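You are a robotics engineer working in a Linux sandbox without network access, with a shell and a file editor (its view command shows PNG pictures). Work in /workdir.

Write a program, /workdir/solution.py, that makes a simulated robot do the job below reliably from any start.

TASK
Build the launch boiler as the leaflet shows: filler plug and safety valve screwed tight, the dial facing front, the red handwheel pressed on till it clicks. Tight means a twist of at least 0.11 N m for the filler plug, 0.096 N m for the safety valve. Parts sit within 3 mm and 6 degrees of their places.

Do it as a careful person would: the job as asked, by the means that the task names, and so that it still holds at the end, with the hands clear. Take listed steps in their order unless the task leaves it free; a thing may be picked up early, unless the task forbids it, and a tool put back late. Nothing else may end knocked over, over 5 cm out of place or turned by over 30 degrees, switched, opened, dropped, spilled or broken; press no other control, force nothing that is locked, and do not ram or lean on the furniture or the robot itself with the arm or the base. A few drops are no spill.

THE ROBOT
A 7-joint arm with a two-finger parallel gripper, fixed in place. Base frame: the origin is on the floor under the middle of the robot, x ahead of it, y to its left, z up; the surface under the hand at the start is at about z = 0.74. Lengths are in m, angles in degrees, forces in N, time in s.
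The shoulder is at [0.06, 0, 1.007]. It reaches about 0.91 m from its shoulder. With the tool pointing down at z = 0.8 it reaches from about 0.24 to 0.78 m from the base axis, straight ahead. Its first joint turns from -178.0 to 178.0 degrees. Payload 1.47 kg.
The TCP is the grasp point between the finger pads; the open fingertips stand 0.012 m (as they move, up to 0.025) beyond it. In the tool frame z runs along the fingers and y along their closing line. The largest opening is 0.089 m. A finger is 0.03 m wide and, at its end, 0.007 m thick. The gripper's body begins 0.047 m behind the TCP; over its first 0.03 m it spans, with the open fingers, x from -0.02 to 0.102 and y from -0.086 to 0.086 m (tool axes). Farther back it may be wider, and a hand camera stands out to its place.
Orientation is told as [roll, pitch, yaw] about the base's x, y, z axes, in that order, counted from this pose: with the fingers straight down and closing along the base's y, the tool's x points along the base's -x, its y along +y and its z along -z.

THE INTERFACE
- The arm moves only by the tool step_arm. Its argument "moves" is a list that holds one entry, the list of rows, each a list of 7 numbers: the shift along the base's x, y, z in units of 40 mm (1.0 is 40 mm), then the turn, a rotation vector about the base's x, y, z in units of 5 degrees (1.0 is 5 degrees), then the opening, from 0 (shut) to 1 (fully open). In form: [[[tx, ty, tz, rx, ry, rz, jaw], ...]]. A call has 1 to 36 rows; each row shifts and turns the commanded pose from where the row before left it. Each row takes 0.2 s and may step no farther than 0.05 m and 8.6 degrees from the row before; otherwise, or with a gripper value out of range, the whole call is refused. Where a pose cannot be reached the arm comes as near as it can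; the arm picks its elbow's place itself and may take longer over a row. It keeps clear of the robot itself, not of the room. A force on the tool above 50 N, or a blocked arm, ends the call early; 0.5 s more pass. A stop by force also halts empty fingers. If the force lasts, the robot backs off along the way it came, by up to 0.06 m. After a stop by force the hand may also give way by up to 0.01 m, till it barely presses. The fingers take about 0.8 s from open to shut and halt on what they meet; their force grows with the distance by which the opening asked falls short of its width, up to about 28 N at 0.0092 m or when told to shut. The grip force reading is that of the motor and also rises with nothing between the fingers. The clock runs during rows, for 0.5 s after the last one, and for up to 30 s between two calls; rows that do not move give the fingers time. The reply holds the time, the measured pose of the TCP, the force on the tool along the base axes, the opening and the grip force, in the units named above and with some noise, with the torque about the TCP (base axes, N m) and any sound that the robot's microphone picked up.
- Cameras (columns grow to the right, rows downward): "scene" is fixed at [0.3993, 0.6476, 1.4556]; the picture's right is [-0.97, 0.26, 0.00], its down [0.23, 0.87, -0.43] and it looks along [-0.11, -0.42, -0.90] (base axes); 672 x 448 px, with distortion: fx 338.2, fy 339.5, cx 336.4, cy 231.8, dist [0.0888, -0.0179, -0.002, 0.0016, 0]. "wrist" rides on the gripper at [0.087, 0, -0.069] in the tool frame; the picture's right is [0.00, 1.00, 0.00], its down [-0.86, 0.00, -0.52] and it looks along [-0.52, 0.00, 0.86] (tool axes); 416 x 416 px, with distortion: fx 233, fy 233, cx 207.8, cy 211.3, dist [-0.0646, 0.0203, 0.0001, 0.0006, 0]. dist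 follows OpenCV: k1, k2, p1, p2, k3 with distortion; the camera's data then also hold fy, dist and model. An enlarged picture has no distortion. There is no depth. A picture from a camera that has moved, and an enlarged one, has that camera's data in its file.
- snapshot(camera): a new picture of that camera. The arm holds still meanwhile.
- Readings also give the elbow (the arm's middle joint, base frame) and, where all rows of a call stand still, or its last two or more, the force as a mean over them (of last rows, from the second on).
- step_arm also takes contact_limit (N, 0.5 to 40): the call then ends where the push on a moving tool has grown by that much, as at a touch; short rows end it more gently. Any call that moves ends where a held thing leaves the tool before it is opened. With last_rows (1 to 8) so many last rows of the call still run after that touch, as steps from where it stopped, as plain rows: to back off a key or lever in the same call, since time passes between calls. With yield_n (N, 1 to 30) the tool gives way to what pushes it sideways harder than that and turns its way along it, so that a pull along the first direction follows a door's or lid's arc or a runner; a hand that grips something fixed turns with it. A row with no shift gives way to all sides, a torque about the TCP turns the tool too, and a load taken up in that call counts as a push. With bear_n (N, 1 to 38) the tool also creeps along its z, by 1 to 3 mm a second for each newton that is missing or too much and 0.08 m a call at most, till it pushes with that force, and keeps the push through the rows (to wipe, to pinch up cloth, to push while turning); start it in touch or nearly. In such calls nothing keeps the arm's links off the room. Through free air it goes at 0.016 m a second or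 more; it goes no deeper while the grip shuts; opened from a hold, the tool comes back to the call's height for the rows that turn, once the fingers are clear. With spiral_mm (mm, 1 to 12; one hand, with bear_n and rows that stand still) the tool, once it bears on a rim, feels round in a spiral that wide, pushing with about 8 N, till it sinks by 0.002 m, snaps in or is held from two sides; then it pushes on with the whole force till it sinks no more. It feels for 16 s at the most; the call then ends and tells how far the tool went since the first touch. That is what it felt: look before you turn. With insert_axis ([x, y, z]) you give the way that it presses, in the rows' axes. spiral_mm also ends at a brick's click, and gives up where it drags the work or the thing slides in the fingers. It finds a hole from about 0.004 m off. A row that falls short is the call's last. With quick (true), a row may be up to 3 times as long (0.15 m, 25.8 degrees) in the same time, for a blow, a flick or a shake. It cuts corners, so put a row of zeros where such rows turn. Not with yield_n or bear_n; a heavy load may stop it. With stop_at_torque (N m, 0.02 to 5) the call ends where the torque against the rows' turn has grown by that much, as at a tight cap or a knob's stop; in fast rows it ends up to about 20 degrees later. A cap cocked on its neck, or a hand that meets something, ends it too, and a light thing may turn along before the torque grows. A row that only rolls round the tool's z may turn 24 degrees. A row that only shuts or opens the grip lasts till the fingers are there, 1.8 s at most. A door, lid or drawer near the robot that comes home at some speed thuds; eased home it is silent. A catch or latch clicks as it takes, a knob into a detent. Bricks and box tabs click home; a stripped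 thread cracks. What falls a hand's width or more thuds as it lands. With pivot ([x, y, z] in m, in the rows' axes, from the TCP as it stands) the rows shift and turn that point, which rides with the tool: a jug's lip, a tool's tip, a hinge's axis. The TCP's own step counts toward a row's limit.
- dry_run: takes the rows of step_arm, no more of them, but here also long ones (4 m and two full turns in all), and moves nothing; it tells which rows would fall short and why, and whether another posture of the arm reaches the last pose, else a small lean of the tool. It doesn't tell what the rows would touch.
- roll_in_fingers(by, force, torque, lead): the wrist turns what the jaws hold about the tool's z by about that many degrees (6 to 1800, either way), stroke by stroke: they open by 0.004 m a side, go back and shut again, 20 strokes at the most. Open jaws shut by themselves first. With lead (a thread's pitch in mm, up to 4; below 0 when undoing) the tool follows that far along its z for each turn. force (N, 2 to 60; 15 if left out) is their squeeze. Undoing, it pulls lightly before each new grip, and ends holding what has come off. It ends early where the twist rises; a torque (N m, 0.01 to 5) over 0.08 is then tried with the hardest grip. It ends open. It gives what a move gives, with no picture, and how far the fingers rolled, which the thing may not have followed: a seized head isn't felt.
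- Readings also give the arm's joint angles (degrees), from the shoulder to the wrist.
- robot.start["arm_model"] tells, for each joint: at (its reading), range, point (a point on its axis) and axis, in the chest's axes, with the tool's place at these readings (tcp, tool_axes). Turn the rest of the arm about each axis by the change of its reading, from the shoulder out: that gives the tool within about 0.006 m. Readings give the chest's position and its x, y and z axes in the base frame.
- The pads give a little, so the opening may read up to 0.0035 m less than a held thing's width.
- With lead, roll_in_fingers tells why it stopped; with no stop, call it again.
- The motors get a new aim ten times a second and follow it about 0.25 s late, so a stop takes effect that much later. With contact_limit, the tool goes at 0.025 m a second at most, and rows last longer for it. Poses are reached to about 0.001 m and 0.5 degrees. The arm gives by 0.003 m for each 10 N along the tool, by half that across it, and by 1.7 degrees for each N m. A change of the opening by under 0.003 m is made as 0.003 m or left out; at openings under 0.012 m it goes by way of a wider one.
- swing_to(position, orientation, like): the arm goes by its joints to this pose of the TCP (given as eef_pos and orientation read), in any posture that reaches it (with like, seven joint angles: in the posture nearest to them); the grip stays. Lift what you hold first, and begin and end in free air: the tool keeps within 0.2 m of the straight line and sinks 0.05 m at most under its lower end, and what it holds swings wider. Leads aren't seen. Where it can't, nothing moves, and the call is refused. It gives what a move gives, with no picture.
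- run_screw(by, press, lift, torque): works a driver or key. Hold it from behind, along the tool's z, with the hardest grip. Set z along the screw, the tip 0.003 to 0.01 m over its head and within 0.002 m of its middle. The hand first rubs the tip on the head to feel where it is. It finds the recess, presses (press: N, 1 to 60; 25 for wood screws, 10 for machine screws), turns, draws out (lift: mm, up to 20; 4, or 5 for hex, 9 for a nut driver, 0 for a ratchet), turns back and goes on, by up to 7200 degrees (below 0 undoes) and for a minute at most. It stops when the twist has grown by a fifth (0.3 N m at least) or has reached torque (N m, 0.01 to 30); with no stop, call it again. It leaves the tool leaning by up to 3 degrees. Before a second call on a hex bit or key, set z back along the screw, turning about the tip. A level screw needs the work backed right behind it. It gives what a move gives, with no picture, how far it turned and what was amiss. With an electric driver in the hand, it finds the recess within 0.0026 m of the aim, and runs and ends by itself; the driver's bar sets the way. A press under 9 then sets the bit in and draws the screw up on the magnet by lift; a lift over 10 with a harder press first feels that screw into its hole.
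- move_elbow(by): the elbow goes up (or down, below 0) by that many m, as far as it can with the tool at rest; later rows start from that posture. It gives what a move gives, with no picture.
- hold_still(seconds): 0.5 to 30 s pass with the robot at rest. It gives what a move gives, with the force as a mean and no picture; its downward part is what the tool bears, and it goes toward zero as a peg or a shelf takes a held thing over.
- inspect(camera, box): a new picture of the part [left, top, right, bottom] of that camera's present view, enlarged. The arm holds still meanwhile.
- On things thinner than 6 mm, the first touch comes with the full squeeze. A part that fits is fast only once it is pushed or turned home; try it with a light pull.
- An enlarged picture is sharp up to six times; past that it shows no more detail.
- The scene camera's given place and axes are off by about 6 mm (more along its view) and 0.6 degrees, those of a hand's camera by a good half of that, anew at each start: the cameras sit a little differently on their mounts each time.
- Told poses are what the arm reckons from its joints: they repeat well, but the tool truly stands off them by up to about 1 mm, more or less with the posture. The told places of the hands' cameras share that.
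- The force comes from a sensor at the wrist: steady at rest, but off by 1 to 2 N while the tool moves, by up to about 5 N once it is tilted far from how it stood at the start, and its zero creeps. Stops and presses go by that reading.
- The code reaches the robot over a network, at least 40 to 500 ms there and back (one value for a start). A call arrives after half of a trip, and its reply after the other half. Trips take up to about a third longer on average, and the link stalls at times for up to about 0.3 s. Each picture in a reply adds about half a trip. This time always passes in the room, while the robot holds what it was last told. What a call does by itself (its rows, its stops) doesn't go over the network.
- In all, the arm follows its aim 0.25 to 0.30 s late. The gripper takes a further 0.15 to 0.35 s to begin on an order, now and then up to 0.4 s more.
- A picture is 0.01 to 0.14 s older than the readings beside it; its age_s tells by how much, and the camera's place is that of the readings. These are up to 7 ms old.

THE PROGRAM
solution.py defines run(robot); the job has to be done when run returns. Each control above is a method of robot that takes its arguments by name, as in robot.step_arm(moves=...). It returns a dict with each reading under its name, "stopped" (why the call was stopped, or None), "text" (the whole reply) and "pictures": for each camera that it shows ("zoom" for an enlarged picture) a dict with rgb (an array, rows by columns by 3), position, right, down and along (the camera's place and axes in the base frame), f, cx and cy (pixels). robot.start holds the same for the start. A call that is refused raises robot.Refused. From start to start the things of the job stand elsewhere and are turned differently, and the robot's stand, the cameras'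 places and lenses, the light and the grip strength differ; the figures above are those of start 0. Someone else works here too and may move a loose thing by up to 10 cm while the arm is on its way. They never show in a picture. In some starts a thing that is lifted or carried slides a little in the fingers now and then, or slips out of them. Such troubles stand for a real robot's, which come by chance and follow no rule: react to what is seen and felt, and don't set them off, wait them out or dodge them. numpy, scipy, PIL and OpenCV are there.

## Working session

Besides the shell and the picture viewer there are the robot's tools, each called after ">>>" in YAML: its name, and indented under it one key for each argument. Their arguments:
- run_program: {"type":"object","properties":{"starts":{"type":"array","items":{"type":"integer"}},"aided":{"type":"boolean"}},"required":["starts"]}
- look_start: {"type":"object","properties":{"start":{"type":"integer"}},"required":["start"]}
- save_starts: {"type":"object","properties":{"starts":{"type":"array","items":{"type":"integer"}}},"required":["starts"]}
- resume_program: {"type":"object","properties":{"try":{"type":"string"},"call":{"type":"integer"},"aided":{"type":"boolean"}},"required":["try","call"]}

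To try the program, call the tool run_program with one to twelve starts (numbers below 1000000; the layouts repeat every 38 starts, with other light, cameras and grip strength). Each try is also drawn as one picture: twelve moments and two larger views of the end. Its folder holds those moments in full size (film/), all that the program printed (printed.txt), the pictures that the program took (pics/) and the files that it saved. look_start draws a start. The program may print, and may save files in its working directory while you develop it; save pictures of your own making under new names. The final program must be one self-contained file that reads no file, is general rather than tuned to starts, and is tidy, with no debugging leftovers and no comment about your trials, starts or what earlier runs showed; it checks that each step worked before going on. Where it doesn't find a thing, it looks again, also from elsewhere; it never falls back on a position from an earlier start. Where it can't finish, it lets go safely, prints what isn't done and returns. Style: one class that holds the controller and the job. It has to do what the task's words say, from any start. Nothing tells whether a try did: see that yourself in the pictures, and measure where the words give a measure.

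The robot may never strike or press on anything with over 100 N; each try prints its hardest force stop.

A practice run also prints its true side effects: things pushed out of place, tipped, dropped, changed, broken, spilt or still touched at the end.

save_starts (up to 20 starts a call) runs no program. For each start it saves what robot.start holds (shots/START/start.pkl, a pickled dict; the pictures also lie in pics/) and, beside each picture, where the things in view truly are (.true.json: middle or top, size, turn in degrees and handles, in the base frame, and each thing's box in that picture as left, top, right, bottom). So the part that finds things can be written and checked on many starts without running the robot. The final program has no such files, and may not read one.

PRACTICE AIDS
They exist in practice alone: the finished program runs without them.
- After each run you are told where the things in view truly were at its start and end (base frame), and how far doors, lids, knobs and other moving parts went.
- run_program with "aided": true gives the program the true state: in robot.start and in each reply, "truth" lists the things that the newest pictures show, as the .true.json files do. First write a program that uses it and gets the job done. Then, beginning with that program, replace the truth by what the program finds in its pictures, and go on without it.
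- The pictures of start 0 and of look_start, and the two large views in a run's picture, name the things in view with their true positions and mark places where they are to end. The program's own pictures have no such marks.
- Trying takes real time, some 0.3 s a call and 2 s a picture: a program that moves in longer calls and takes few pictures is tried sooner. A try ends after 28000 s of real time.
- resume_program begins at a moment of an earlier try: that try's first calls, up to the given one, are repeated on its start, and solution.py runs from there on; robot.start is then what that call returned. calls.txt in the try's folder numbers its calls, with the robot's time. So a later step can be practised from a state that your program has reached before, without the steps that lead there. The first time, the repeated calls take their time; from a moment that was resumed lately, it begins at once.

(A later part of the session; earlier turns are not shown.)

View /workdir/v/a.png

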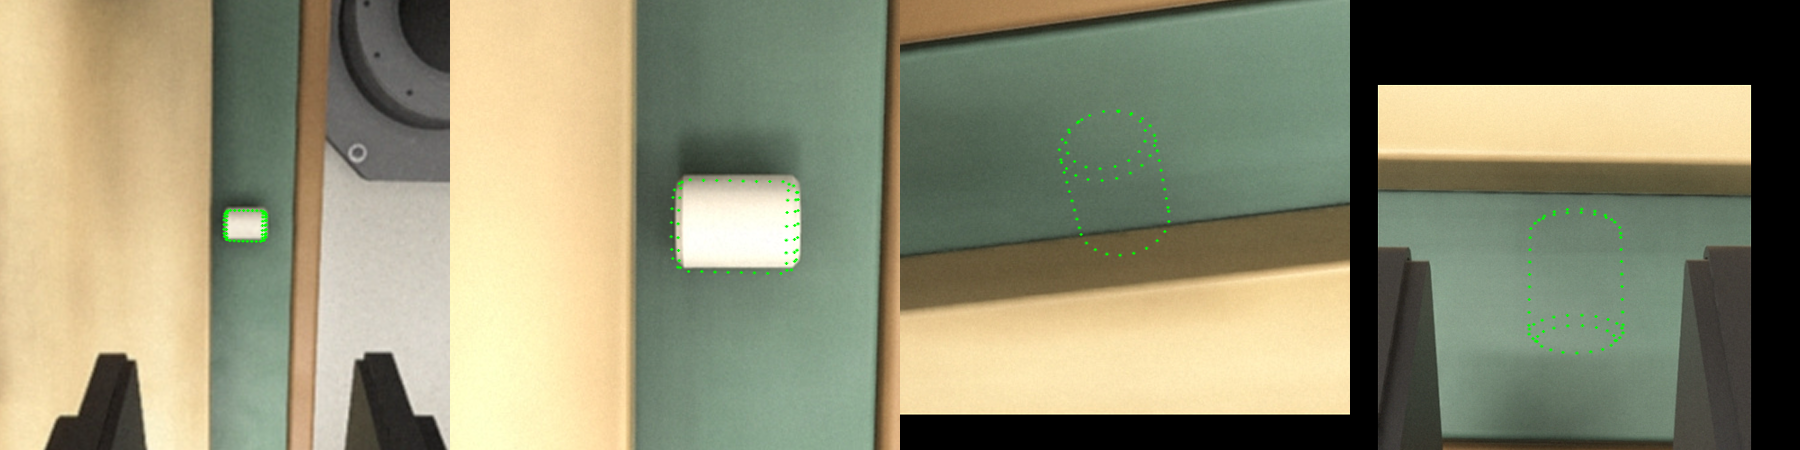

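```bash
cd /workdir && ls && wc -l src/*.py dev/*.py && cat src/10_geometry.py src/20_kit.py
```

```text
col.pkl
det_0.pkl
det_10.pkl
det_17.pkl
det_2.pkl
det_20.pkl
det_27.pkl
det_3.pkl
det_32.pkl
det_35.pkl
det_4.pkl
det_5.pkl
det_7.pkl
dev
dv.py
ed.py
lab.pkl
lens007.pkl
lens009.pkl
lg.sh
m1.py
m10.py
m11.py
m12.py
m2.py
m3.py
m4.py
m5.py
m6.py
m7.py
m8.py
m9.py
mk.sh
mont.py
obs.pkl
off.py
pics
runs
shots
slips.py
solution.py
src
src_018
st.py
start0
t1.py
t10.py
t11.py
t12.py
t13.py
t14.py
t15.py
t16.py
t17.py
t18.py
t19.py
t2.py
t20.py
t21.py
t22.py
t23.py
t3.py
t4.py
t5.py
t6.py
t7.py
t8.py
t9.py
tab.py
tab2.py
v
   211 src/10_geometry.py
   184 src/20_kit.py
   162 src/25_robot.py
   191 src/30_vision.py
    73 src/35_finding.py
   233 src/37_search.py
   955 src/50_control.py
    93 dev/base.py
    21 dev/e1.py
    41 dev/e2.py
    29 dev/e3.py
    26 dev/e4.py
    57 dev/keep.py
    24 dev/resume.py
     4 dev/run_all.py
    17 dev/run_close.py
     9 dev/run_survey.py
    35 dev/x1.py
    14 dev/x2.py
  2379 total
"""Builds the launch boiler of the leaflet.

Every part has a small solid model. Poses are found by fitting the models' edges to pictures
of the hand camera, grips are chosen by testing the hand against the models, and each part is
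looked at before it is taken, while it is held and after it is set in.
Lengths are in mm and angles in degrees; poses are 4 x 4 matrices.
"""
from collections import Counter
from functools import lru_cache
from types import SimpleNamespace

import cv2
import numpy as np
from scipy.spatial import cKDTree
from scipy.spatial.transform import Rotation
from scipy.special import expit

X, Y, Z = np.eye(3)
CORNERS = np.array(list(np.ndindex(2, 2, 2)), bool)


# ------------------------------------------------------------------ poses

def unit(v):
    v = np.asarray(v, float)
    return v / np.maximum(np.linalg.norm(v, axis=-1, keepdims=True), 1e-12)


def pose(position=(0, 0, 0), rotation=None):
    T = np.eye(4)
    T[:3, 3] = position
    if rotation is not None:
        T[:3, :3] = rotation
    return T


def shift(x=0.0, y=0.0, z=0.0):
    return pose((x, y, z))


def turn(axis, degrees):
    return pose(rotation=cv2.Rodrigues(unit(axis) * np.radians(degrees))[0])


def inverse(T):
    return pose(-T[:3, :3].T @ T[:3, 3], T[:3, :3].T)


def moved(T, points):
    return np.asarray(points) @ T[:3, :3].T + T[:3, 3]


def rotation_vector(R):
    return Rotation.from_matrix(R[:3, :3]).as_rotvec(degrees=True)


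def angle_between(a, b):
    return float(np.degrees(np.arccos(np.clip(unit(a) @ unit(b), -1, 1))))


def heading(v):
    return float(np.degrees(np.arctan2(v[1], v[0])))


def swing(a, b):
    """The shortest turn that takes direction a to direction b."""
    axis = np.cross(a, b)
    if np.linalg.norm(axis) < 1e-9:
        axis = np.cross(a, X if abs(unit(a)[0]) < 0.9 else Y)
    return turn(axis, angle_between(a, b))


def nudged(T, step):
    """T after a small shift (mm) and turn (radians) along its own axes."""
    return T @ pose(step[:3], cv2.Rodrigues(np.array(step[3:6], float))[0])


def departure(start, T):
    """The step that nudges the start to T."""
    away = inverse(start) @ T
    return np.r_[away[:3, 3], np.radians(rotation_vector(away))]


def apart(a, b):
    """How far two poses are apart, in mm or degrees, whichever is more."""
    step = departure(a, b)
    return max(np.linalg.norm(step[:3]), np.degrees(np.linalg.norm(step[3:])))


def about(point, T):
    """The turn T, made about a point."""
    return pose(point) @ T @ pose(-np.asarray(point))


# ------------------------------------------------------------------ solids

def lathe(profile, paint, frame=np.eye(4), smooth=()):
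    """A solid of revolution; the profile's (radius, height) points run from the bottom outward and up."""
    profile = np.array(profile, float)
    around = np.linspace(0, 2 * np.pi, 17)
    rings = np.stack([np.outer(profile[:, 0], np.cos(around)), np.outer(profile[:, 0], np.sin(around)),
                      np.outer(profile[:, 1], np.ones(17))], -1)
    faces = np.stack([rings[:-1, :-1], rings[:-1, 1:], rings[1:, 1:], rings[1:, :-1]], 2).reshape(-1, 4, 3)
    points, tangents = [np.zeros((0, 3))], [np.zeros((0, 3))]
    for index, (radius, height) in enumerate(profile):
        if radius > 0 and index not in smooth:
            a = np.linspace(0, 2 * np.pi, max(12, int(radius * 3.5)), endpoint=False)
            points.append(np.c_[radius * np.cos(a), radius * np.sin(a), 0 * a + height])
            tangents.append(np.c_[-np.sin(a), np.cos(a), 0 * a])
    flanks = [np.zeros((0, 4))]
    for a, b in zip(profile[:-1], profile[1:]):
        if b[1] > a[1]:
            count = max(1, round(np.linalg.norm(b - a) / 1.8))
            share = (np.arange(count)[:, None] + 0.5) / count
            flanks.append(np.c_[a + share * (b - a), np.tile(unit(b - a), (count, 1))])
    return SimpleNamespace(faces=moved(frame, faces), points=moved(frame, np.vstack(points)), paint=paint,
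                           tangents=np.vstack(tangents) @ frame[:3, :3].T, flanks=np.vstack(flanks), frame=frame)


def prism(outline, low, high, paint, frame=np.eye(4), smooth=(), fan=None, spacing=1.8):
    """An anticlockwise outline drawn out along z; all of the outline is in sight of the point `fan`."""
    outline = np.array(outline, float)
    fan = outline.mean(0) if fan is None else fan
    faces, lines = [], []
    for index, (a, b) in enumerate(zip(outline, np.roll(outline, -1, 0))):
        a0, b0, a1, b1 = [*a, low], [*b, low], [*a, high], [*b, high]
        faces.append([a0, b0, b1, a1])
        lines += [(a0, b0), (a1, b1)] + ([] if index in smooth else [(a0, a1)])
        if len(outline) > 4:
            faces += [[a1, b1, [*fan, high], [*fan, high]], [b0, a0, [*fan, low], [*fan, low]]]
    if len(outline) == 4:
        faces += [[[*p, high] for p in outline], [[*p, low] for p in outline[::-1]]]
    points, tangents = [], []
    for a, b in np.array(lines, float):
        count = max(1, round(np.linalg.norm(b - a) / spacing))
        points.append(a + (np.arange(count)[:, None] + 0.5) / count * (b - a))
        tangents.append(np.tile(unit(b - a), (count, 1)))
    return SimpleNamespace(faces=moved(frame, np.array(faces, float)), points=moved(frame, np.vstack(points)),
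                           tangents=np.vstack(tangents) @ frame[:3, :3].T, flanks=(), paint=paint)


def block(xs, ys, zs, paint, spacing=1.8):
    (x0, x1), (y0, y1), (z0, z1) = sorted(xs), sorted(ys), sorted(zs)
    return prism([(x0, y0), (x1, y0), (x1, y1), (x0, y1)], z0, z1, paint, spacing=spacing)


def rod(a, b, radius, paint):
    a, b = np.array(a, float), np.array(b, float)
    length = np.linalg.norm(b - a)
    return lathe([(radius, 0), (radius, length)], paint, pose(a) @ swing(Z, b - a), smooth=(0, 1))


def hexagon(flats, low, high, paint, frame=np.eye(4)):
    a = np.radians(np.arange(0, 360, 60))
    return prism(np.c_[np.cos(a), np.sin(a)] * flats / 3 ** 0.5, low, high, paint, frame)


def model(*solids, grain=2.5):
    """Solids joined to a thing: faces, sharp edges, round flanks and points spread over its skin."""
    faces = np.vstack([s.faces for s in solids])
    normals = unit(np.cross(faces[:, 2] - faces[:, 0], faces[:, 3] - faces[:, 1]))
    paints = np.concatenate([[s.paint] * len(s.faces) for s in solids])
    skin, owner = [], []
    for index, (a, b, c, d) in enumerate(faces):
        spans = np.linalg.norm([b - a + c - d, d - a + c - b], axis=1) / 2
        u, v = (((np.arange(n) + 0.5) / n) for n in np.maximum(1, np.round(spans / grain)).astype(int))
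        u, v = u[:, None, None], v[None, :, None]
        skin.append(((a + u * (b - a)) * (1 - v) + (d + u * (c - d)) * v).reshape(-1, 3))
        owner += [index] * len(skin[-1])
    skin, points = np.vstack(skin), np.vstack([s.points for s in solids])
    low, high = faces.reshape(-1, 3).min(0), faces.reshape(-1, 3).max(0)
    return SimpleNamespace(faces=faces, normals=normals, paints=paints, points=points, rounds=[s for s in solids if len(s.flanks)],
                           tangents=np.vstack([s.tangents for s in solids]), skin=skin, skin_normals=normals[owner],
                           skin_paints=paints[owner], cloud=np.vstack([skin, points]), low=low, high=high,
                           middle=(low + high) / 2, reach=float(np.linalg.norm(faces - (low + high) / 2, axis=2).max()))


def hidden(shape, eye, points, slack=0.8):
    """Which of the points the shape hides from the eye; both are in the shape's frame."""
    depth = np.einsum('ij,ij->i', shape.normals, shape.faces[:, 0] - eye)
    front = depth < 0
    corners = shape.faces[front] - eye
    walls = np.cross(np.roll(corners, -1, 1), corners).astype(np.float32)
    length = np.linalg.norm(points - eye, axis=1)
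    rays = ((points - eye) / length[:, None]).astype(np.float32).T
    hit = (shape.normals[front] / depth[front, None]).astype(np.float32) @ rays > 1 / (length - slack).astype(np.float32)
    for k in range(4):
        hit &= walls[:, k] @ rays >= 0
    return hit.any(0)


def visible_edges(shape, eye, most=600):
    """Points and tangents of the shape's edges and outlines that are in sight of the eye."""
    points, tangents = [shape.points], [shape.tangents]
    for solid in shape.rounds:
        e = moved(inverse(solid.frame), eye)
        r, z, dr, dz = solid.flanks.T
        cosine = (r - dr / dz * (z - e[2])) / max(np.hypot(e[0], e[1]), 1e-6)
        seen = abs(cosine) < 1
        for side in (1, -1):
            a = np.arctan2(e[1], e[0]) + side * np.arccos(cosine[seen])
            points.append(moved(solid.frame, np.c_[r[seen] * np.cos(a), r[seen] * np.sin(a), z[seen]]))
            tangents.append(np.c_[dr[seen] * np.cos(a), dr[seen] * np.sin(a), dz[seen]] @ solid.frame[:3, :3].T)
    points, tangents = np.vstack(points), np.vstack(tangents)
    if len(points) > 2 * most:
        some = np.linspace(0, len(points) - 1, 2 * most).astype(int)
        points, tangents = points[some], tangents[some]
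    seen = ~hidden(shape, eye, points)
    return points[seen], tangents[seen]


# ------------------------------------------------------------------ the kit

def wall(a, b, side, height):
    """A socket's wall from a to b, 3 mm thick to the given side, with a lead-in on its inner face."""
    a, b = (np.array([*p, 0.0]) for p in ((a, b) if side > 0 else (b, a)))
    along = unit(b - a)
    return prism([(0, 0), (3, 0), (3, height), (1.3, height), (0, height - 1.8)], 0, np.linalg.norm(b - a), 'brass',
                 pose(a, np.c_[np.cross(Z, along), Z, along]), spacing=2.5)


def bedplate_model():
    solids = [SLAB, lathe([(21.9, 0), (21.9, 6.6), (19.7, 6.6), (18.4, 4.6), (18.4, 0)], 'brass', shift(156.6))]
    for s in (1, -1):
        solids.append(wall((s * 42.6, -18.5), (s * 42.6, 18.5), -s, 6))
        for u in (1, -1):
            solids += [wall((s * 62.3 + u * 6.4, -39.5), (s * 62.3 + u * 6.4, 39.5), -u, 10),
                       wall((s * 62.3 - 6.4, u * 36.5), (s * 62.3 + 6.4, u * 36.5), u, 10),
                       wall((s * 32.5, u * 15.5), (s * 42.6, u * 15.5), u * s, 6)]
            solids += [wall((s * 34.6, u * 31.2 + w * 2.3), (s * 50.7, u * 31.2 + w * 2.3), w * s, 8.8) for w in (1, -1)]
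    return model(*solids, grain=4)


def barrel_model():
    lengthwise = turn(Y, 90)
    solids = [lathe([(0, -96), (23, -95), (27, -92), (27, 73)], 'copper', lengthwise, smooth=(1, 3)),
              lathe([(27, 73), (27, 106), (22.5, 109.4), (0, 109.4)], 'black', lengthwise, smooth=(0,)),
              block((-89.8, -75.2), (-7.3, 7.3), (22, 36.1), 'brass'),
              lathe([(10, 24), (10, 36), (6, 36), (6, 27)], 'brass', shift(-42.7), smooth=(0,)),
              lathe([(8.4, 24), (8.4, 36), (4.4, 36), (4.4, 27)], 'brass', shift(3.5), smooth=(0,)),
              lathe([(16, 20), (16, 30), (9, 30), (9, 40.6), (7.5, 42.3), (0, 42.3)], 'brass', shift(46.5), smooth=(0,)),
              lathe([(15, 20), (15, 30), (0, 30)], 'black', shift(89.6), smooth=(0,)),
              lathe([(9, 30), (9, 42.7), (7.5, 44.4), (0, 44.4)], 'steel', shift(89.6)),
              lathe([(0, 0.3), (6.8, 0.3), (6.8, 17.3), (4.7, 17.3), (3.5, 15.8), (3.5, 9)], 'brass', shift(116.7))]
    for s in (1, -1):
        solids.append(lathe([(27, -2.5), (29.5, -1.4), (29.5, 1.4), (27, 2.5)], 'brass', shift(s * 72.6) @ lengthwise))
        solids += [block((s * 56, s * 68), (u * 25, u * 35), (-5.4, -0.6), 'brass') for u in (1, -1)]
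    return model(*solids, grain=4)


def burner_model():
    collars = [lathe([(8, 16.5), (8, 24), (7.3, 24), (6.3, 23), (6.3, 17.5), (0, 17.5)], 'brass', shift(x)) for x in (-24, 24)]
    return model(block((-42, 42), (-15, 15), (0, 16.5), 'brass'), *collars, lathe([(4.7, 16.5), (4.7, 20.5), (0, 20.5)], 'brass'))


def saddle_model():
    hollow = [(27 * np.sin(a), 63.2 - 27 * np.cos(a)) for a in np.linspace(1, -1, 9) * np.arccos(5.2 / 27)]
    return model(prism([(-36, 0), (36, 0), (36, 58), *hollow, (-36, 58)], -6, 6, 'black', turn(Z, 90) @ turn(X, 90),
                       smooth=range(4, 11), fan=(0, 2)))


def shield_model():
    holes = [lathe([(4, 2), (4, -2)], 'steel', shift(x, 0, 32 if x % 18 else 18) @ turn(X, 90)) for x in range(-36, 37, 9)]
    return model(block((-50, 50), (-2, 2), (0, 50), 'steel'), *holes)


def dial_model():
    case = shift(z=37) @ turn(X, 90)
    return model(lathe([(0, -6.1), (14.1, -6.1), (15, -5.2), (15, 5.2), (14.1, 6.1), (13.1, 6.1)], 'brass', case),
                 lathe([(13.1, 6.1), (0, 6.1)], 'white', case, smooth=(0,)),
                 lathe([(3, 13.5), (3, 23)], 'brass', smooth=(1,)), hexagon(11.6, 9.6, 13.5, 'brass'),
                 block((-4, 4), (-4, 4), (0, 9.6), 'brass'))


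def bend_model():
    solids = []
    for s in (1, -1):
        corner = [(s * (10 + 10 * np.cos(a)), 0, 37 + 10 * np.sin(a)) for a in np.radians([0, 30, 60, 90])]
        path = [(s * 20, 0, 18), *corner, (0, 0, 47)]
        solids += [rod(a, b, 3, 'copper') for a, b in zip(path, path[1:])]
        solids += [hexagon(10, 9, 18, 'brass', shift(s * 20)), lathe([(0, 0), (3, 0), (3, 9)], 'copper', shift(s * 20))]
    return model(*solids)


def rack_model():
    """The holders on the board, in the board's frame: on its top, under the middle of the bedplate's sockets."""
    solids = [lathe([(outer, 0), (outer, 9), (inner, 9), (inner, 2), (0, 2)], 'brown', shift(x, y))
              for x, y, outer, inner in ((236.9, -23.2, 12, 6), (236.9, -91.3, 11, 4.5),
                                         (277.3, -167, 10, 3.5), (317.3, -167, 10, 3.5))]
    for s in (1, -1):
        solids += [block((300.2 + s * 4.3, 300.2 + s * 12.3), (-35.6, -11), (0, 9), 'brown'),
                   block((296, 304.4), (-23.3 + s * 4.3, -23.3 + s * 12.3), (0, 9), 'brown')]
        solids += [block((x + s * 6.4, x + s * 11), (20, 60), (0, 8), 'brown') for x in (-158, -216.5)]
        for u in (1, -1):
            solids += [block((-243.2 + s * 35, -243.2 + s * 55), (y + u * 2.3, y + u * 6.5), (0, 9), 'brown') for y in (-51.5, -103)]
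            solids += [block((31 + s * 56, 31 + s * 68), (-146 + u * 28, -146 + u * 36), (0, 28), 'brown'),
                       block((31 + s * 28, 31 + s * 44), (-146 + u * 27.5, -146 + u * 38), (0, 20), 'brown')]
    return model(*solids)


BOARD_THICKNESS = 12
SLAB = block((-102.3, 186.6), (-55, 55), (-12, 0), 'grey', spacing=4)
# Until the table has been looked over, the arm stays clear of this cover over the parts and the leaflet.
UNSEEN = np.array([(x, y, max(95, 1.75 * (y - 110))) for x in range(-420, 480, 15) for y in range(-250, 270, 8)], float)
SHAPES = {
    'board': model(block((-328.2, 412.5), (-202.8, 107.4), (-BOARD_THICKNESS, 0), 'wood', spacing=4), grain=1000),
    'leaflet': model(block((-210, 210), (0, 2), (0, 297), 'white', spacing=6), grain=8),
    'racks': rack_model(),
    'bedplate': bedplate_model(),
    'barrel': barrel_model(),
    'burner': burner_model(),
    'saddle': saddle_model(),
    'dial': dial_model(),
    'bend': bend_model(),
    'shield': shield_model(),
    'wick': model(lathe([(0, 0), (5, 0), (6, 1), (6, 15), (5, 16), (0, 16)], 'white'), grain=2),
    'plug': model(lathe([(0, 0), (5.5, 0), (5.5, 7), (9, 7), (9, 10), (11, 10), (11, 22), (0, 22)], 'brass')),
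    'valve': model(lathe([(0, 0), (4, 0), (4, 7.4)], 'brass'), hexagon(15.2, 7.4, 19.1, 'brass'),
                   lathe([(5.9, 19.1), (5.9, 31.7), (3.7, 33.7), (1.4, 33.7)], 'brass'),
                   lathe([(1.4, 33.7), (1.4, 38.5), (2.5, 38.5), (2.5, 41), (0, 41)], 'steel'), grain=2),
    'dome': model(lathe([(0, 14), (9.3, 14), (9.3, 1.4), (10.5, 0), (15, 0), (15, 19), (14.1, 24), (12.1, 27.8),
                         (9.3, 30.3), (6, 31.5), (6, 33), (3, 33)], 'brass', smooth=(5, 6, 7, 8)),
                  lathe([(3, 33), (3, 41.1), (2.2, 42), (0, 42)], 'steel')),
    'wheel': model(lathe([(11.3, 0), (14.3, 0), (15.8, 1.5), (15.8, 7.5), (14.3, 9), (11.3, 9), (11.3, 0)], 'red', smooth=(6,)),
                   lathe([(3.1, 0), (6.4, 0), (6.4, 9), (3.1, 9), (3.1, 0)], 'red', smooth=(4,))),
    'separator': model(lathe([(0, 0), (16.9, 0), (18, 1.1), (18, 62), (17, 62), (16, 60.9), (16, 3), (0, 3)], 'brass')),
    'separator top': model(lathe([(0, 0), (14.4, 0), (15.6, 1.2), (15.6, 7), (19, 7), (19, 11.9), (18, 13), (8, 13)], 'black'),
                           lathe([(8, 13), (8, 25.3), (7.4, 26), (4.8, 26), (3.5, 24.5), (3.5, 17), (0, 17)], 'brass', smooth=(0,))),
    'funnel': model(lathe([(9.2, 1.3), (10.5, 0), (14.8, 0), (14.8, 3.3), (11.2, 3.3), (11.2, 80), (10.4, 80), (9.2, 78.7),
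                           (9.2, 1.3)], 'black', smooth=(8,))),
    'funnel top': model(lathe([(7.2, 0), (8.2, 0), (8.9, 0.7), (8.9, 7.3), (11.6, 7.3), (11.6, 9.6), (15, 13), (15, 21),
                               (12.9, 21), (7.2, 12), (7.2, 0)], 'copper', smooth=(10,))),
}


def traits(paint, rivals, lands, entry, turns=24, ends=1):
    """What the job needs to know of a kind of part.

    rivals: how many patches of its paint are tried as its place; lands: the axes and widths across which it is held;
    entry: how deep it goes into its place; turns, ends: in how many turns about z, and with how many ends up, it fits."""
    flips = (np.eye(4), turn(X, 180))[:ends]
    return SimpleNamespace(paint=paint, rivals=rivals, lands=lands, entry=entry, round=turns > 2,
                           turns=[turn(Z, 360 * k / turns) for k in range(turns)], flips=flips)


KINDS = {
    'burner': traits('brass', 6, [(Y, 30), (X, 84)], 6, turns=2),
    'wick': traits('white', 8, [(Y, 12)], 6, ends=2),
    'saddle': traits('black', 5, [(X, 12), (Y, 72)], 10, turns=2),
    'shield': traits('steel', 5, [(Y, 4), (Z, 50)], 8.4, turns=2),
    'barrel': traits('copper', 3, [(turn(X, roll)[:3, 1], 54) for roll in np.arange(-67.5, 91, 22.5)], 22, turns=1),
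    'plug': traits('brass', 16, [(Y, 22)], 3.8),
    'valve': traits('brass', 18, [(Y, 15.2), (Y, 11.8)], 3.8, turns=6),
    'dome': traits('brass', 12, [(Y, 30)], 12.3),
    'dial': traits('brass', 14, [(Y, 12.2), (X, 30)], 9, turns=1),
    'wheel': traits('red', 2, [(Y, 31.6)], 5.5, ends=2),
    'separator': traits('brass', 7, [(Y, 36)], 6.6),
    'separator top': traits('black', 6, [(Y, 16), (Y, 38)], 7),
    'bend': traits('copper', 6, [(Y, 6), (X, 46)], 9, turns=2),
    'funnel': traits('black', 6, [(Y, 22.4)], 14.4),
    'funnel top': traits('copper', 5, [(Y, 30)], 7.3),
}
# The leaflet's steps in their order: each part, what it sits on, and where.
STEPS = [
    ('burner', 'bedplate', shift(0, 0, 0.2)),
    ('wick 1', 'burner', shift(-24, 0, 18.2)),
    ('wick 2', 'burner', shift(24, 0, 18.2)),
    ('saddle 1', 'bedplate', shift(62.2, 0, 0.3)),
    ('saddle 2', 'bedplate', shift(-62.2, 0, 0.3)),
    ('shield 1', 'bedplate', shift(0, 31.1, 0.3)),
    ('shield 2', 'bedplate', shift(0, -31.1, 0.3)),
    ('barrel', 'bedplate', shift(0, 0, 63.7)),
    ('plug', 'barrel', shift(-42.7, 0, 29.4)),
    ('valve', 'barrel', shift(3.5, 0, 29.3)),
    ('dome', 'barrel', shift(46.5, 0, 30.2)),
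    ('dial', 'barrel', shift(-82.5, 0, 27.7)),
    ('wheel', 'dome', shift(0, 0, 33.7)),
    ('separator', 'bedplate', shift(156.6, 0, 0.4)),
    ('separator top', 'separator', shift(0, 0, 55.2)),
    ('bend', 'barrel', shift(136.65, 0, 8.3)),
    ('funnel', 'barrel', shift(89.6, 0, 30.6)),
    ('funnel top', 'funnel', shift(0, 0, 72)),
]
HOSTS = {name: host for name, host, _ in STEPS}
SEATS = {name: seat for name, _, seat in STEPS}
# How far (mm along x, y, z; degrees about them) a built part may be from where it is thought to be.
PLAY = {'bedplate': (1e-3,) * 6, 'barrel': (1.5, 0.2, 0.1, 0.1, 0.02, 0.1), 'burner': (0.5, 0.5, 0.02, 0.02, 0.02, 0.5)}
SNUG = (0.2, 0.2, 0.02, 0.1, 0.1, 0.1)
# How far a part stands over its place until it is screwed or pressed home, and the twists (N m) that count as tight.
PROUD = {'plug': 2.9, 'valve': 3.2, 'wheel': 2.8}
TWISTS = {'plug': 0.11, 'valve': 0.096}
# The parts that start in holders of their own, and where those are on the board.
RACKED = {'saddle 1': shift(-158, 40), 'saddle 2': shift(-216.5, 40), 'shield 1': shift(-243.2, -51.5),
          'shield 2': shift(-243.2, -103), 'barrel': shift(31, -146, 33.2), 'bend': shift(297.3, -167, 2)}
LOOSE = [name.rstrip(' 12') for name, _, _ in STEPS if name not in RACKED]
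```

```bash
cd /workdir && cat src/25_robot.py src/30_vision.py
```

```text
# ------------------------------------------------------------------ hand and arm

OPEN = 88.9
TOOL_DOWN = pose(rotation=np.diag([-1.0, 1.0, -1.0]))


def tip_reach(width):
    """How far the fingertips stand beyond the TCP; they swing on links."""
    return np.sqrt(55 ** 2 - (width / 2 - 9) ** 2) - 29.8


def finger_boxes(width):
    """One finger's pad, plate and rib, as (x, y, z) ranges in the tool's frame."""
    y, z = width / 2, tip_reach(width)
    return [((-14.5, 14.5), (y, y + 2), (z - 39.2, z - 2.1)), ((-15.7, 15.7), (y + 2, y + 6.9), (z - 41, z)),
            ((-7.7, 7.7), (y + 6.9, y + 13.8), (z - 38, z - 11))]


def hand_boxes(width):
    """The half of the hand that lies at positive y, from the finger to the wrist."""
    y, z = width / 2, tip_reach(width)
    return np.array(finger_boxes(width) + [
        ((-16, 16), (y + 1, y + 19), (z - 56, z - 36)), ((-16, 16), (min(y, 12), y + 19), (-60, z - 50)),
        ((-16, 16), (0, y + 42), (-100, z - 54)), ((-24, 24), (0, 55), (-77, -47)), ((-39, 39), (0, 60), (-150, -77)),
        ((-52, 52), (0, 66), (-290, -150)), ((66, 118), (0, 19), (-112, -57)), ((30, 80), (0, 9), (-135, -75))])


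@lru_cache(64)
def hand_model(width, boxes=8):
    return model(*[block(x, np.multiply(y, s), z, 'black', spacing=1.8 if boxes <= 3 else 30)
                   for x, y, z in hand_boxes(width)[:boxes] for s in (1, -1)], grain=1000)


def hand_gaps(tool, width, cloud, offsets=np.zeros((1, 3)), boxes=slice(None), most=15.0):
    """The least distance between the points and the hand, for each offset along its x and z; below zero if inside it."""
    p = (cloud - tool[:3, 3]) @ tool[:3, :3]
    p[:, 1] = abs(p[:, 1])
    least, utmost = offsets.min(0) - most, offsets.max(0) + most
    p = p[(p[:, 2] < 25 + utmost[2]) & (p[:, 1] < 90 + most) & (p[:, 0] > least[0] - 52) & (p[:, 0] < utmost[0] + 118)]
    gaps = np.full(len(offsets), most)
    for low, high in hand_boxes(width)[boxes].transpose(0, 2, 1):
        near = p[((p > low + least) & (p < high + utmost)).all(1)]
        if len(near):
            near, half = np.float32(near - (low + high) / 2), np.float32(high - low) / 2
            x, z = (abs(near[:, k] - np.float32(offsets[:, k, None])) - half[k] for k in (0, 2))
            gaps = np.minimum(gaps, np.maximum(np.maximum(x, z), abs(near[:, 1]) - half[1]).min(1))
    return gaps


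@lru_cache(64)
def hand_corners(width):
    corners = np.array([np.meshgrid(*box) for box in hand_boxes(width)]).reshape(-1, 3, 8).transpose(0, 2, 1).reshape(-1, 3)
    return np.vstack([corners, corners * (1, -1, 1)])


def arm_model(start):
    told = start['arm_model']
    chest = pose(np.array(start['chest position']) * 1000, np.array(start['chest axes']).T)
    limits = np.array(told['range'], float) + (4, -4)
    limits[3, 0] = 26
    tool = pose(np.array(told['tcp']) * 1000, Rotation.from_matrix(np.array(told['tool_axes']).T).as_matrix())
    return SimpleNamespace(at=np.array(told['at']), limits=limits, points=moved(chest, np.array(told['point']) * 1000),
                           axes=unit(np.array(told['axis']) @ chest[:3, :3].T), tool=chest @ tool)


def forward(arm, joints):
    """The tool's pose, and a point and the axis of each joint."""
    R, t = np.eye(3), np.zeros(3)
    points, axes = np.empty((7, 3)), np.empty((7, 3))
    for k, vector in enumerate(arm.axes * np.radians(joints - arm.at)[:, None]):
        points[k], axes[k] = R @ arm.points[k] + t, R @ arm.axes[k]
        R = R @ cv2.Rodrigues(vector)[0]
        t = points[k] - R @ arm.points[k]
    return pose(t, R) @ arm.tool, points, axes


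def joints_for(arm, tool, seed=None):
    """Joint angles that reach the pose with the elbow up, or None."""
    if seed is None:
        wrist = tool[:3, 3] - 250 * tool[:3, 2] - arm.points[0]
        joints = np.array([heading(wrist), 10, 0, 110, 0, 60, 0.0])
        rest = forward(arm, joints)[0][:3, :3].T @ tool[:3, :3]
        joints[6] = heading((rest[0, 0] + rest[1, 1], rest[1, 0] - rest[0, 1]))
    else:
        joints = np.array(seed, float)
    ease = np.array([1, 1, 0.4, 1, 1, 1, 1])
    for _ in range(30):
        now, points, axes = forward(arm, joints)
        error = np.r_[tool[:3, 3] - now[:3, 3], 300 * cv2.Rodrigues(tool[:3, :3] @ now[:3, :3].T)[0].ravel()]
        if np.linalg.norm(error) < 0.3:
            if seed is None:
                joints[6] = (joints[6] + 180) % 360 - 180
            return joints if arm.limits[6, 0] < joints[6] < arm.limits[6, 1] else None
        J = np.vstack([np.cross(axes, now[:3, 3] - points).T, 300 * axes.T]) * ease
        step = ease * (J.T @ np.linalg.solve(J @ J.T + 30 * np.eye(6), error))
        joints += np.degrees(step) * min(1, 0.5 / abs(step).max())
        joints[:6] = np.clip(joints[:6], *arm.limits[:6].T)
    return None


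def awkwardness(joints):
    """How near a posture comes to the limits of the wrist and elbow, and to the wrist's dead point."""
    if joints is None:
        return np.inf
    return (max(0, abs(joints[6]) - 130) / 20 + max(0, 45 - joints[3]) / 20 + max(0, joints[3] - 160) / 10
            + max(0, 25 - joints[5]) / 12 + max(0, abs(joints[4]) - 60) / 30)


def lean_cost(tool):
    """What it costs to lean the tool from straight down."""
    lean = np.degrees(np.arccos(np.clip(-tool[2, 2], -1, 1)))
    return (lean / 45) ** 2 if lean < 85 else np.inf


def between(a, b, step=12.0, step_degrees=4.0):
    """Poses on the straight way from a to b, with b but without a."""
    way, vector = b[:3, 3] - a[:3, 3], cv2.Rodrigues(b[:3, :3] @ a[:3, :3].T)[0].ravel()
    count = max(1, int(np.ceil(max(np.linalg.norm(way) / step, np.degrees(np.linalg.norm(vector)) / step_degrees))))
    return [pose(a[:3, 3] + way * s, cv2.Rodrigues(vector * s)[0] @ a[:3, :3]) for s in np.arange(1, count + 1) / count]


def land_points(kind, axis, width):
    """Points midway between two pads that close on a part along the axis at the given width, where they touch it."""
    shape = SHAPES[kind]
    level = width if kind == 'shield' and axis[2] else width / 2
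    ends = np.stack([shape.faces, np.roll(shape.faces, 1, 1)], 2).reshape(-1, 2, 3)
    points = [np.linspace(a, b, int(2 * np.linalg.norm(b - a)) + 1) for a, b in ends[(abs(ends @ axis - level) < 0.03).all(1)]]
    points.append(shape.skin[(abs(shape.skin @ axis - level) < 0.03) & (shape.skin_normals @ axis > 0.999)])
    points = (np.vstack(points) - axis * width / 2) * (Z if KINDS[kind].round else 1)
    return np.unique(np.round(2 * points) / 2, axis=0)


@lru_cache(None)
def holds(kind):
    """The ways to hold a part. Each is an attitude of the tool in the part's frame, with the offsets that suit it."""
    shape, found = SHAPES[kind], []
    heft = 1.0 if kind == 'barrel' else 0.25
    for axis, width in KINDS[kind].lands:
        land, tip = land_points(kind, axis, width), tip_reach(width)
        middle = shape.middle + axis * ((land[0] - shape.middle) @ axis)
        for pitch in np.arange(0 if KINDS[kind].round else -172.5, 181, 7.5):
            frame = pose(middle) @ turn(axis, pitch) @ swing(Y, axis) @ TOOL_DOWN
            p, own = moved(inverse(frame), land), moved(inverse(frame), shape.cloud)
            xs = np.arange(-30, 31, 3.0) if shape.reach > 25 else np.arange(-20, 21, 2.0)
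            offsets = np.array([(x, 0, z - tip) for x in xs for z in p[:, 2].min() + np.r_[4:16:1.0, 16:38:3.0]])
            across, behind = abs(p[:, 0] - offsets[:, :1]), tip + offsets[:, 2:] - p[:, 2]
            touch = np.float32((across < 13.5) & (behind > 3) & (behind < 38))
            count = np.maximum(touch.sum(1, keepdims=True), 1)
            centre = touch @ p / count
            span = np.sqrt(12 * np.maximum(touch @ p ** 2 / count - centre ** 2, 1e-6).sum(1))
            good = (span > 2.4) & (hand_gaps(frame, width, shape.cloud, offsets, slice(3, None), 4.0) > 2.5)
            for point in own[abs(own[:, 1]) > width / 2 + 0.4]:
                good &= (abs(point[0] - offsets[:, 0]) > 16) | (abs(tip + offsets[:, 2] - point[2] - 20.5) > 21)
            depth = np.maximum(tip + offsets[:, 2] - centre[:, 2], 3)
            costs = (3 + heft * np.linalg.norm(centre, axis=1)) / span + abs(centre[:, 0] - offsets[:, 0]) / 60 + 1 / (depth - 2.3)
            if good.any():
                found += [SimpleNamespace(frame=frame @ side, axis=axis, width=width, pitch=pitch, costs=costs[good],
                                          offsets=moved(side, offsets[good]), centres=moved(side, centre[good]))
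                          for side in (turn(Z, 0), turn(Z, 180))]
    return found


# ------------------------------------------------------------------ pictures

PACKING = {np.dtype(np.uint8): 255, np.dtype(np.int16): 4096}


def stitched(tiles):
    """Enlarged pictures from one place, evened out in brightness and joined into one."""
    f = tiles[0]['f']
    spans = [((np.array([(0, 0), t['rgb'].shape[1::-1]]) - (t['cx'], t['cy'])) * f / t['f']) for t in tiles]
    low, high = np.min(spans, axis=(0, 1)), np.max(spans, axis=(0, 1))
    rgb = np.zeros((*np.round(high - low).astype(int)[::-1], 3), np.float32)
    for tile, span in zip(tiles, spans):
        part = cv2.warpAffine(tile['rgb'].astype(np.float32), np.c_[np.eye(2) * f / tile['f'], span[0] - low],
                              rgb.shape[1::-1], borderValue=(np.nan,) * 3)
        both = (rgb[..., 1] > 0) & (part[..., 1] > 20) & (part[..., 1] < 230)
        if both.sum() > 200:
            part *= np.median(rgb[both, 1] / part[both, 1])
        rgb = np.where(np.isnan(part), rgb, part)
    return {**tiles[0], 'rgb': rgb, 'cx': -low[0], 'cy': -low[1]}


def packed(image, kind=np.uint8):
    """An image in whole numbers, which take less room; `sample` reads it back."""
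    return np.rint(image * PACKING[np.dtype(kind)]).astype(kind)


def make_view(picture, lens):
    """An undistorted picture with its camera; `lens` is the correction to the camera's told pose."""
    told = pose(np.array(picture['position']) * 1000,
                Rotation.from_matrix(np.array([picture[k] for k in ('right', 'down', 'along')]).T).as_matrix())
    rgb = cv2.GaussianBlur(picture['rgb'].astype(np.float32), (0, 0), 0.7)
    red, green, blue = np.log(rgb + 25).transpose(2, 0, 1)
    tones = packed(np.dstack([(red + green + blue) / 3, 1.5 * (red - green), 1.2 * (green - blue)]), np.int16)
    return SimpleNamespace(filled=rgb.max(2) > 0, tones=tones, told=told, T=told @ lens, f=picture['f'],
                           centre=np.array([picture['cx'], picture['cy']]), size=np.array(rgb.shape[1::-1]),
                           blockers=[], open=None, paints=None, play=1e-4)


def project(view, points):
    p = (np.asarray(points) - view.T[:3, 3]) @ view.T[:3, :3]
    return p[..., :2] / np.maximum(p[..., 2:], 1.0) * view.f + view.centre


def onto_level(view, pixels, height):
    """Where the rays through the pixels meet a level plane."""
    pixels = np.asarray(pixels, float)
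    rays = np.concatenate([(pixels - view.centre) / view.f, np.ones_like(pixels[..., :1])], -1) @ view.T[:3, :3].T
    return view.T[:3, 3] + rays * (height - view.T[2, 3]) / np.minimum(rays[..., 2:], -1e-3)


def in_sight(view, points, margin=3):
    pixels = project(view, points)
    seen = ((pixels > margin) & (pixels < view.size - 1 - margin)).all(1)
    for shape, T in view.blockers:
        back = inverse(T)
        eye, p = moved(back, view.T[:3, 3]), moved(back, points)
        near = seen & (np.linalg.norm(np.cross(unit(p - eye), shape.middle - eye), axis=1) < shape.reach)
        if near.any():
            seen[near] = ~hidden(shape, eye, p[near])
    return seen


def sample(image, pixels):
    pixels = pixels.astype(np.float32)
    values = cv2.remap(image, pixels[..., 0], pixels[..., 1], cv2.INTER_LINEAR, borderMode=cv2.BORDER_REPLICATE)
    return values / np.float32(PACKING[image.dtype])


def edges_in_view(shape, T, view):
    points, tangents = visible_edges(shape, moved(inverse(T), view.T[:3, 3]))
    world = moved(T, points)
    slant = np.linalg.norm(np.cross(tangents @ T[:3, :3].T, unit(world - view.T[:3, 3])), axis=1)
    seen = in_sight(view, world) & (slant > 0.25)
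    return points[seen], tangents[seen]


def common_shift(merit, across):
    """The one shift in the picture, in steps of the search lines, that brings most of the model onto edges."""
    half = merit.shape[1] // 2
    shifts = np.mgrid[-half:half + 1, -half:half + 1].reshape(2, -1).T
    shifts = shifts[np.linalg.norm(shifts, axis=1) <= half]
    some = slice(None, None, 1 + len(merit) // 250)
    wide = cv2.GaussianBlur(cv2.dilate(merit[some].astype(np.float32) ** 2, np.ones((1, 3))), (5, 1), 0)
    total = np.take_along_axis(wide, np.rint(across[some] @ shifts.T).astype(int) + half, 1).mean(0)
    return shifts[(total * (1 - 0.1 * (shifts ** 2).sum(1) / half ** 2)).argmax()]


def match_edges(view, T, points, tangents, reach):
    """Looks across each model edge, up to `reach` mm, for the picture's edge.

    Gives the gaps in mm, their weights, and how the gaps change with the thing's and the camera's pose."""
    C = inverse(view.T) @ T
    p, t = moved(C, points), tangents @ C[:3, :3].T
    pixels = p[:, :2] / p[:, 2:] * view.f + view.centre
    along = unit(t[:, :2] * p[:, 2:] - p[:, :2] * t[:, 2:])
    across = np.c_[-along[:, 1], along[:, 0]]
    pixel_size = p[:, 2] / view.f
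    spread = max(reach / np.median(pixel_size), 1.5)
    stride = max(1.0, spread / 16)
    steps = np.arange(-np.ceil(spread / stride) - 2, np.ceil(spread / stride) + 3) * stride
    line = pixels[:, None] + steps[None, :, None] * across[:, None]
    side = max(1.5, min(4.0, 0.5 / np.median(pixel_size))) * along[:, None]
    strips = [sample(view.tones, line + k * side) for k in (-1, 0, 1)]
    strip = sum(strips) / 3
    strength = np.linalg.norm(strip[:, 2:] - strip[:, :-2], axis=2)
    slant = np.linalg.norm(strips[2] - strips[0], axis=2)[:, 1:-1] / np.linalg.norm(side[0])
    left, here, right = strength[:, :-2], strength[:, 1:-1], strength[:, 2:]
    merit = here / (here + 0.1) * (here >= left) * (here > right) * (slant[:, 1:-1] < 0.6 * here + 0.01)
    off = steps[2:-2] if reach < 2.5 else 2.5 * (steps[2:-2] - (across @ common_shift(merit, across) * stride)[:, None])
    best = (merit * np.exp(-(off / (0.7 * spread)) ** 2)).argmax(1)
    pick = np.arange(len(best)), best
    fine = 0.5 * (right[pick] - left[pick]) / np.maximum(2 * here[pick] - left[pick] - right[pick], 1e-6)
    gaps = (steps[2:-2][best] + np.clip(fine, -0.5, 0.5) * stride) * pixel_size
    push = np.c_[across, -(across * p[:, :2]).sum(1) / p[:, 2]]
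    own = push @ C[:3, :3]
    return SimpleNamespace(gaps=gaps, weights=merit[pick], pixel_size=pixel_size,
                           by_thing=np.c_[own, np.cross(points, own)], by_camera=-np.c_[push, np.cross(p, push)])


def robust(match, reach):
    scale = np.maximum(0.35 * reach, 0.6 * match.pixel_size)
    return match.weights / (1 + (match.gaps / scale) ** 2) ** 2


def fit(shape, T, views, reaches=(3, 2, 1.2, 0.7, 0.5), give=(5, 5, 5, 10, 10, 10), about=None):
    """Moves the model onto its edges in the views, and each view sideways as far as its play allows.

    `give` is the model's freedom (mm, degrees) along its own axes, or along those of the frame `about`."""
    own = np.eye(4) if about is None else inverse(about) @ T
    R = own[:3, :3]
    carry = np.block([[R, np.cross(own[:3, 3], R.T).T], [0 * R, R]]) / np.r_[give[:3], np.radians(give[3:])][:, None]
    stiffness = np.diag(np.r_[np.zeros(6), np.repeat([view.play for view in views], 2) ** -2.0])
    stiffness[:6, :6] = carry.T @ carry
    start, slips = T, np.zeros(2 * len(views))
    for reach in reaches:
        seen = [(view, *edges_in_view(shape, T, view)) for view in views]
        for _ in range(3):
            H, g = stiffness.copy(), -stiffness @ np.r_[departure(start, T), slips]
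            for k, (view, points, tangents) in enumerate(seen):
                if len(points) > 5:
                    m, columns = match_edges(view, T, points, tangents, reach), np.r_[0:6, 6 + 2 * k, 7 + 2 * k]
                    J, w = np.c_[m.by_thing, m.by_camera[:, :2]], robust(m, reach) / (0.4 + m.pixel_size) ** 2
                    H[np.ix_(columns, columns)] += (J.T * w) @ J
                    g[columns] += (J.T * w) @ m.gaps
            step = np.linalg.solve(H, g)
            T, slips = nudged(T, step[:6]), slips + step[6:]
            for view, slip in zip(views, step[6:].reshape(-1, 2)):
                view.T = view.T @ shift(*slip)
    return T


def edge_support(shape, T, views):
    """The share of the model's edges in sight that lie on an edge of the pictures, and their number."""
    found = count = 0
    for view in views:
        points, tangents = edges_in_view(shape, T, view)
        if len(points) > 5:
            m = match_edges(view, T, points, tangents, 0.7)
            found += (np.minimum(m.weights / 0.4, 1) * (abs(m.gaps) < 0.35 + 0.5 * m.pixel_size)).sum()
            count += len(points)
    return found / max(count, 1), count


def fit_lens(things, views, lens, reaches, play=(4.0, 0.5)):
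    """Fits the camera's seat on the hand together with the things, each a [shape, pose, views, give] list."""
    for view in views:
        view.T = view.told @ lens
    gives = np.array([np.repeat(play, 3)] + [thing[3] for thing in things], float) * np.repeat((1, np.pi / 180), 3)
    starts = [lens] + [thing[1] for thing in things]
    for reach in reaches:
        seen = [[(view, *edges_in_view(shape, T, view)) for view in own] for shape, T, own, _ in things]
        for _ in range(3):
            H = np.diag(gives.ravel() ** -2)
            g = -H @ np.concatenate([departure(start, T) for start, T in zip(starts, [lens] + [thing[1] for thing in things])])
            for k, (_, T, _, _) in enumerate(things):
                columns = np.r_[0:6, 6 + 6 * k:12 + 6 * k]
                for view, points, tangents in seen[k]:
                    if len(points) > 5:
                        m = match_edges(view, T, points, tangents, reach)
                        J, w = np.c_[m.by_camera, m.by_thing], robust(m, reach) / (0.2 + m.pixel_size) ** 2
                        H[np.ix_(columns, columns)] += (J.T * w) @ J
                        g[columns] += (J.T * w) @ m.gaps
            step = np.linalg.solve(H, g)
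            lens = nudged(lens, step[:6])
            for view in views:
                view.T = view.told @ lens
            for k, thing in enumerate(things):
                thing[1] = nudged(thing[1], step[6 + 6 * k:12 + 6 * k])
    return lens
```

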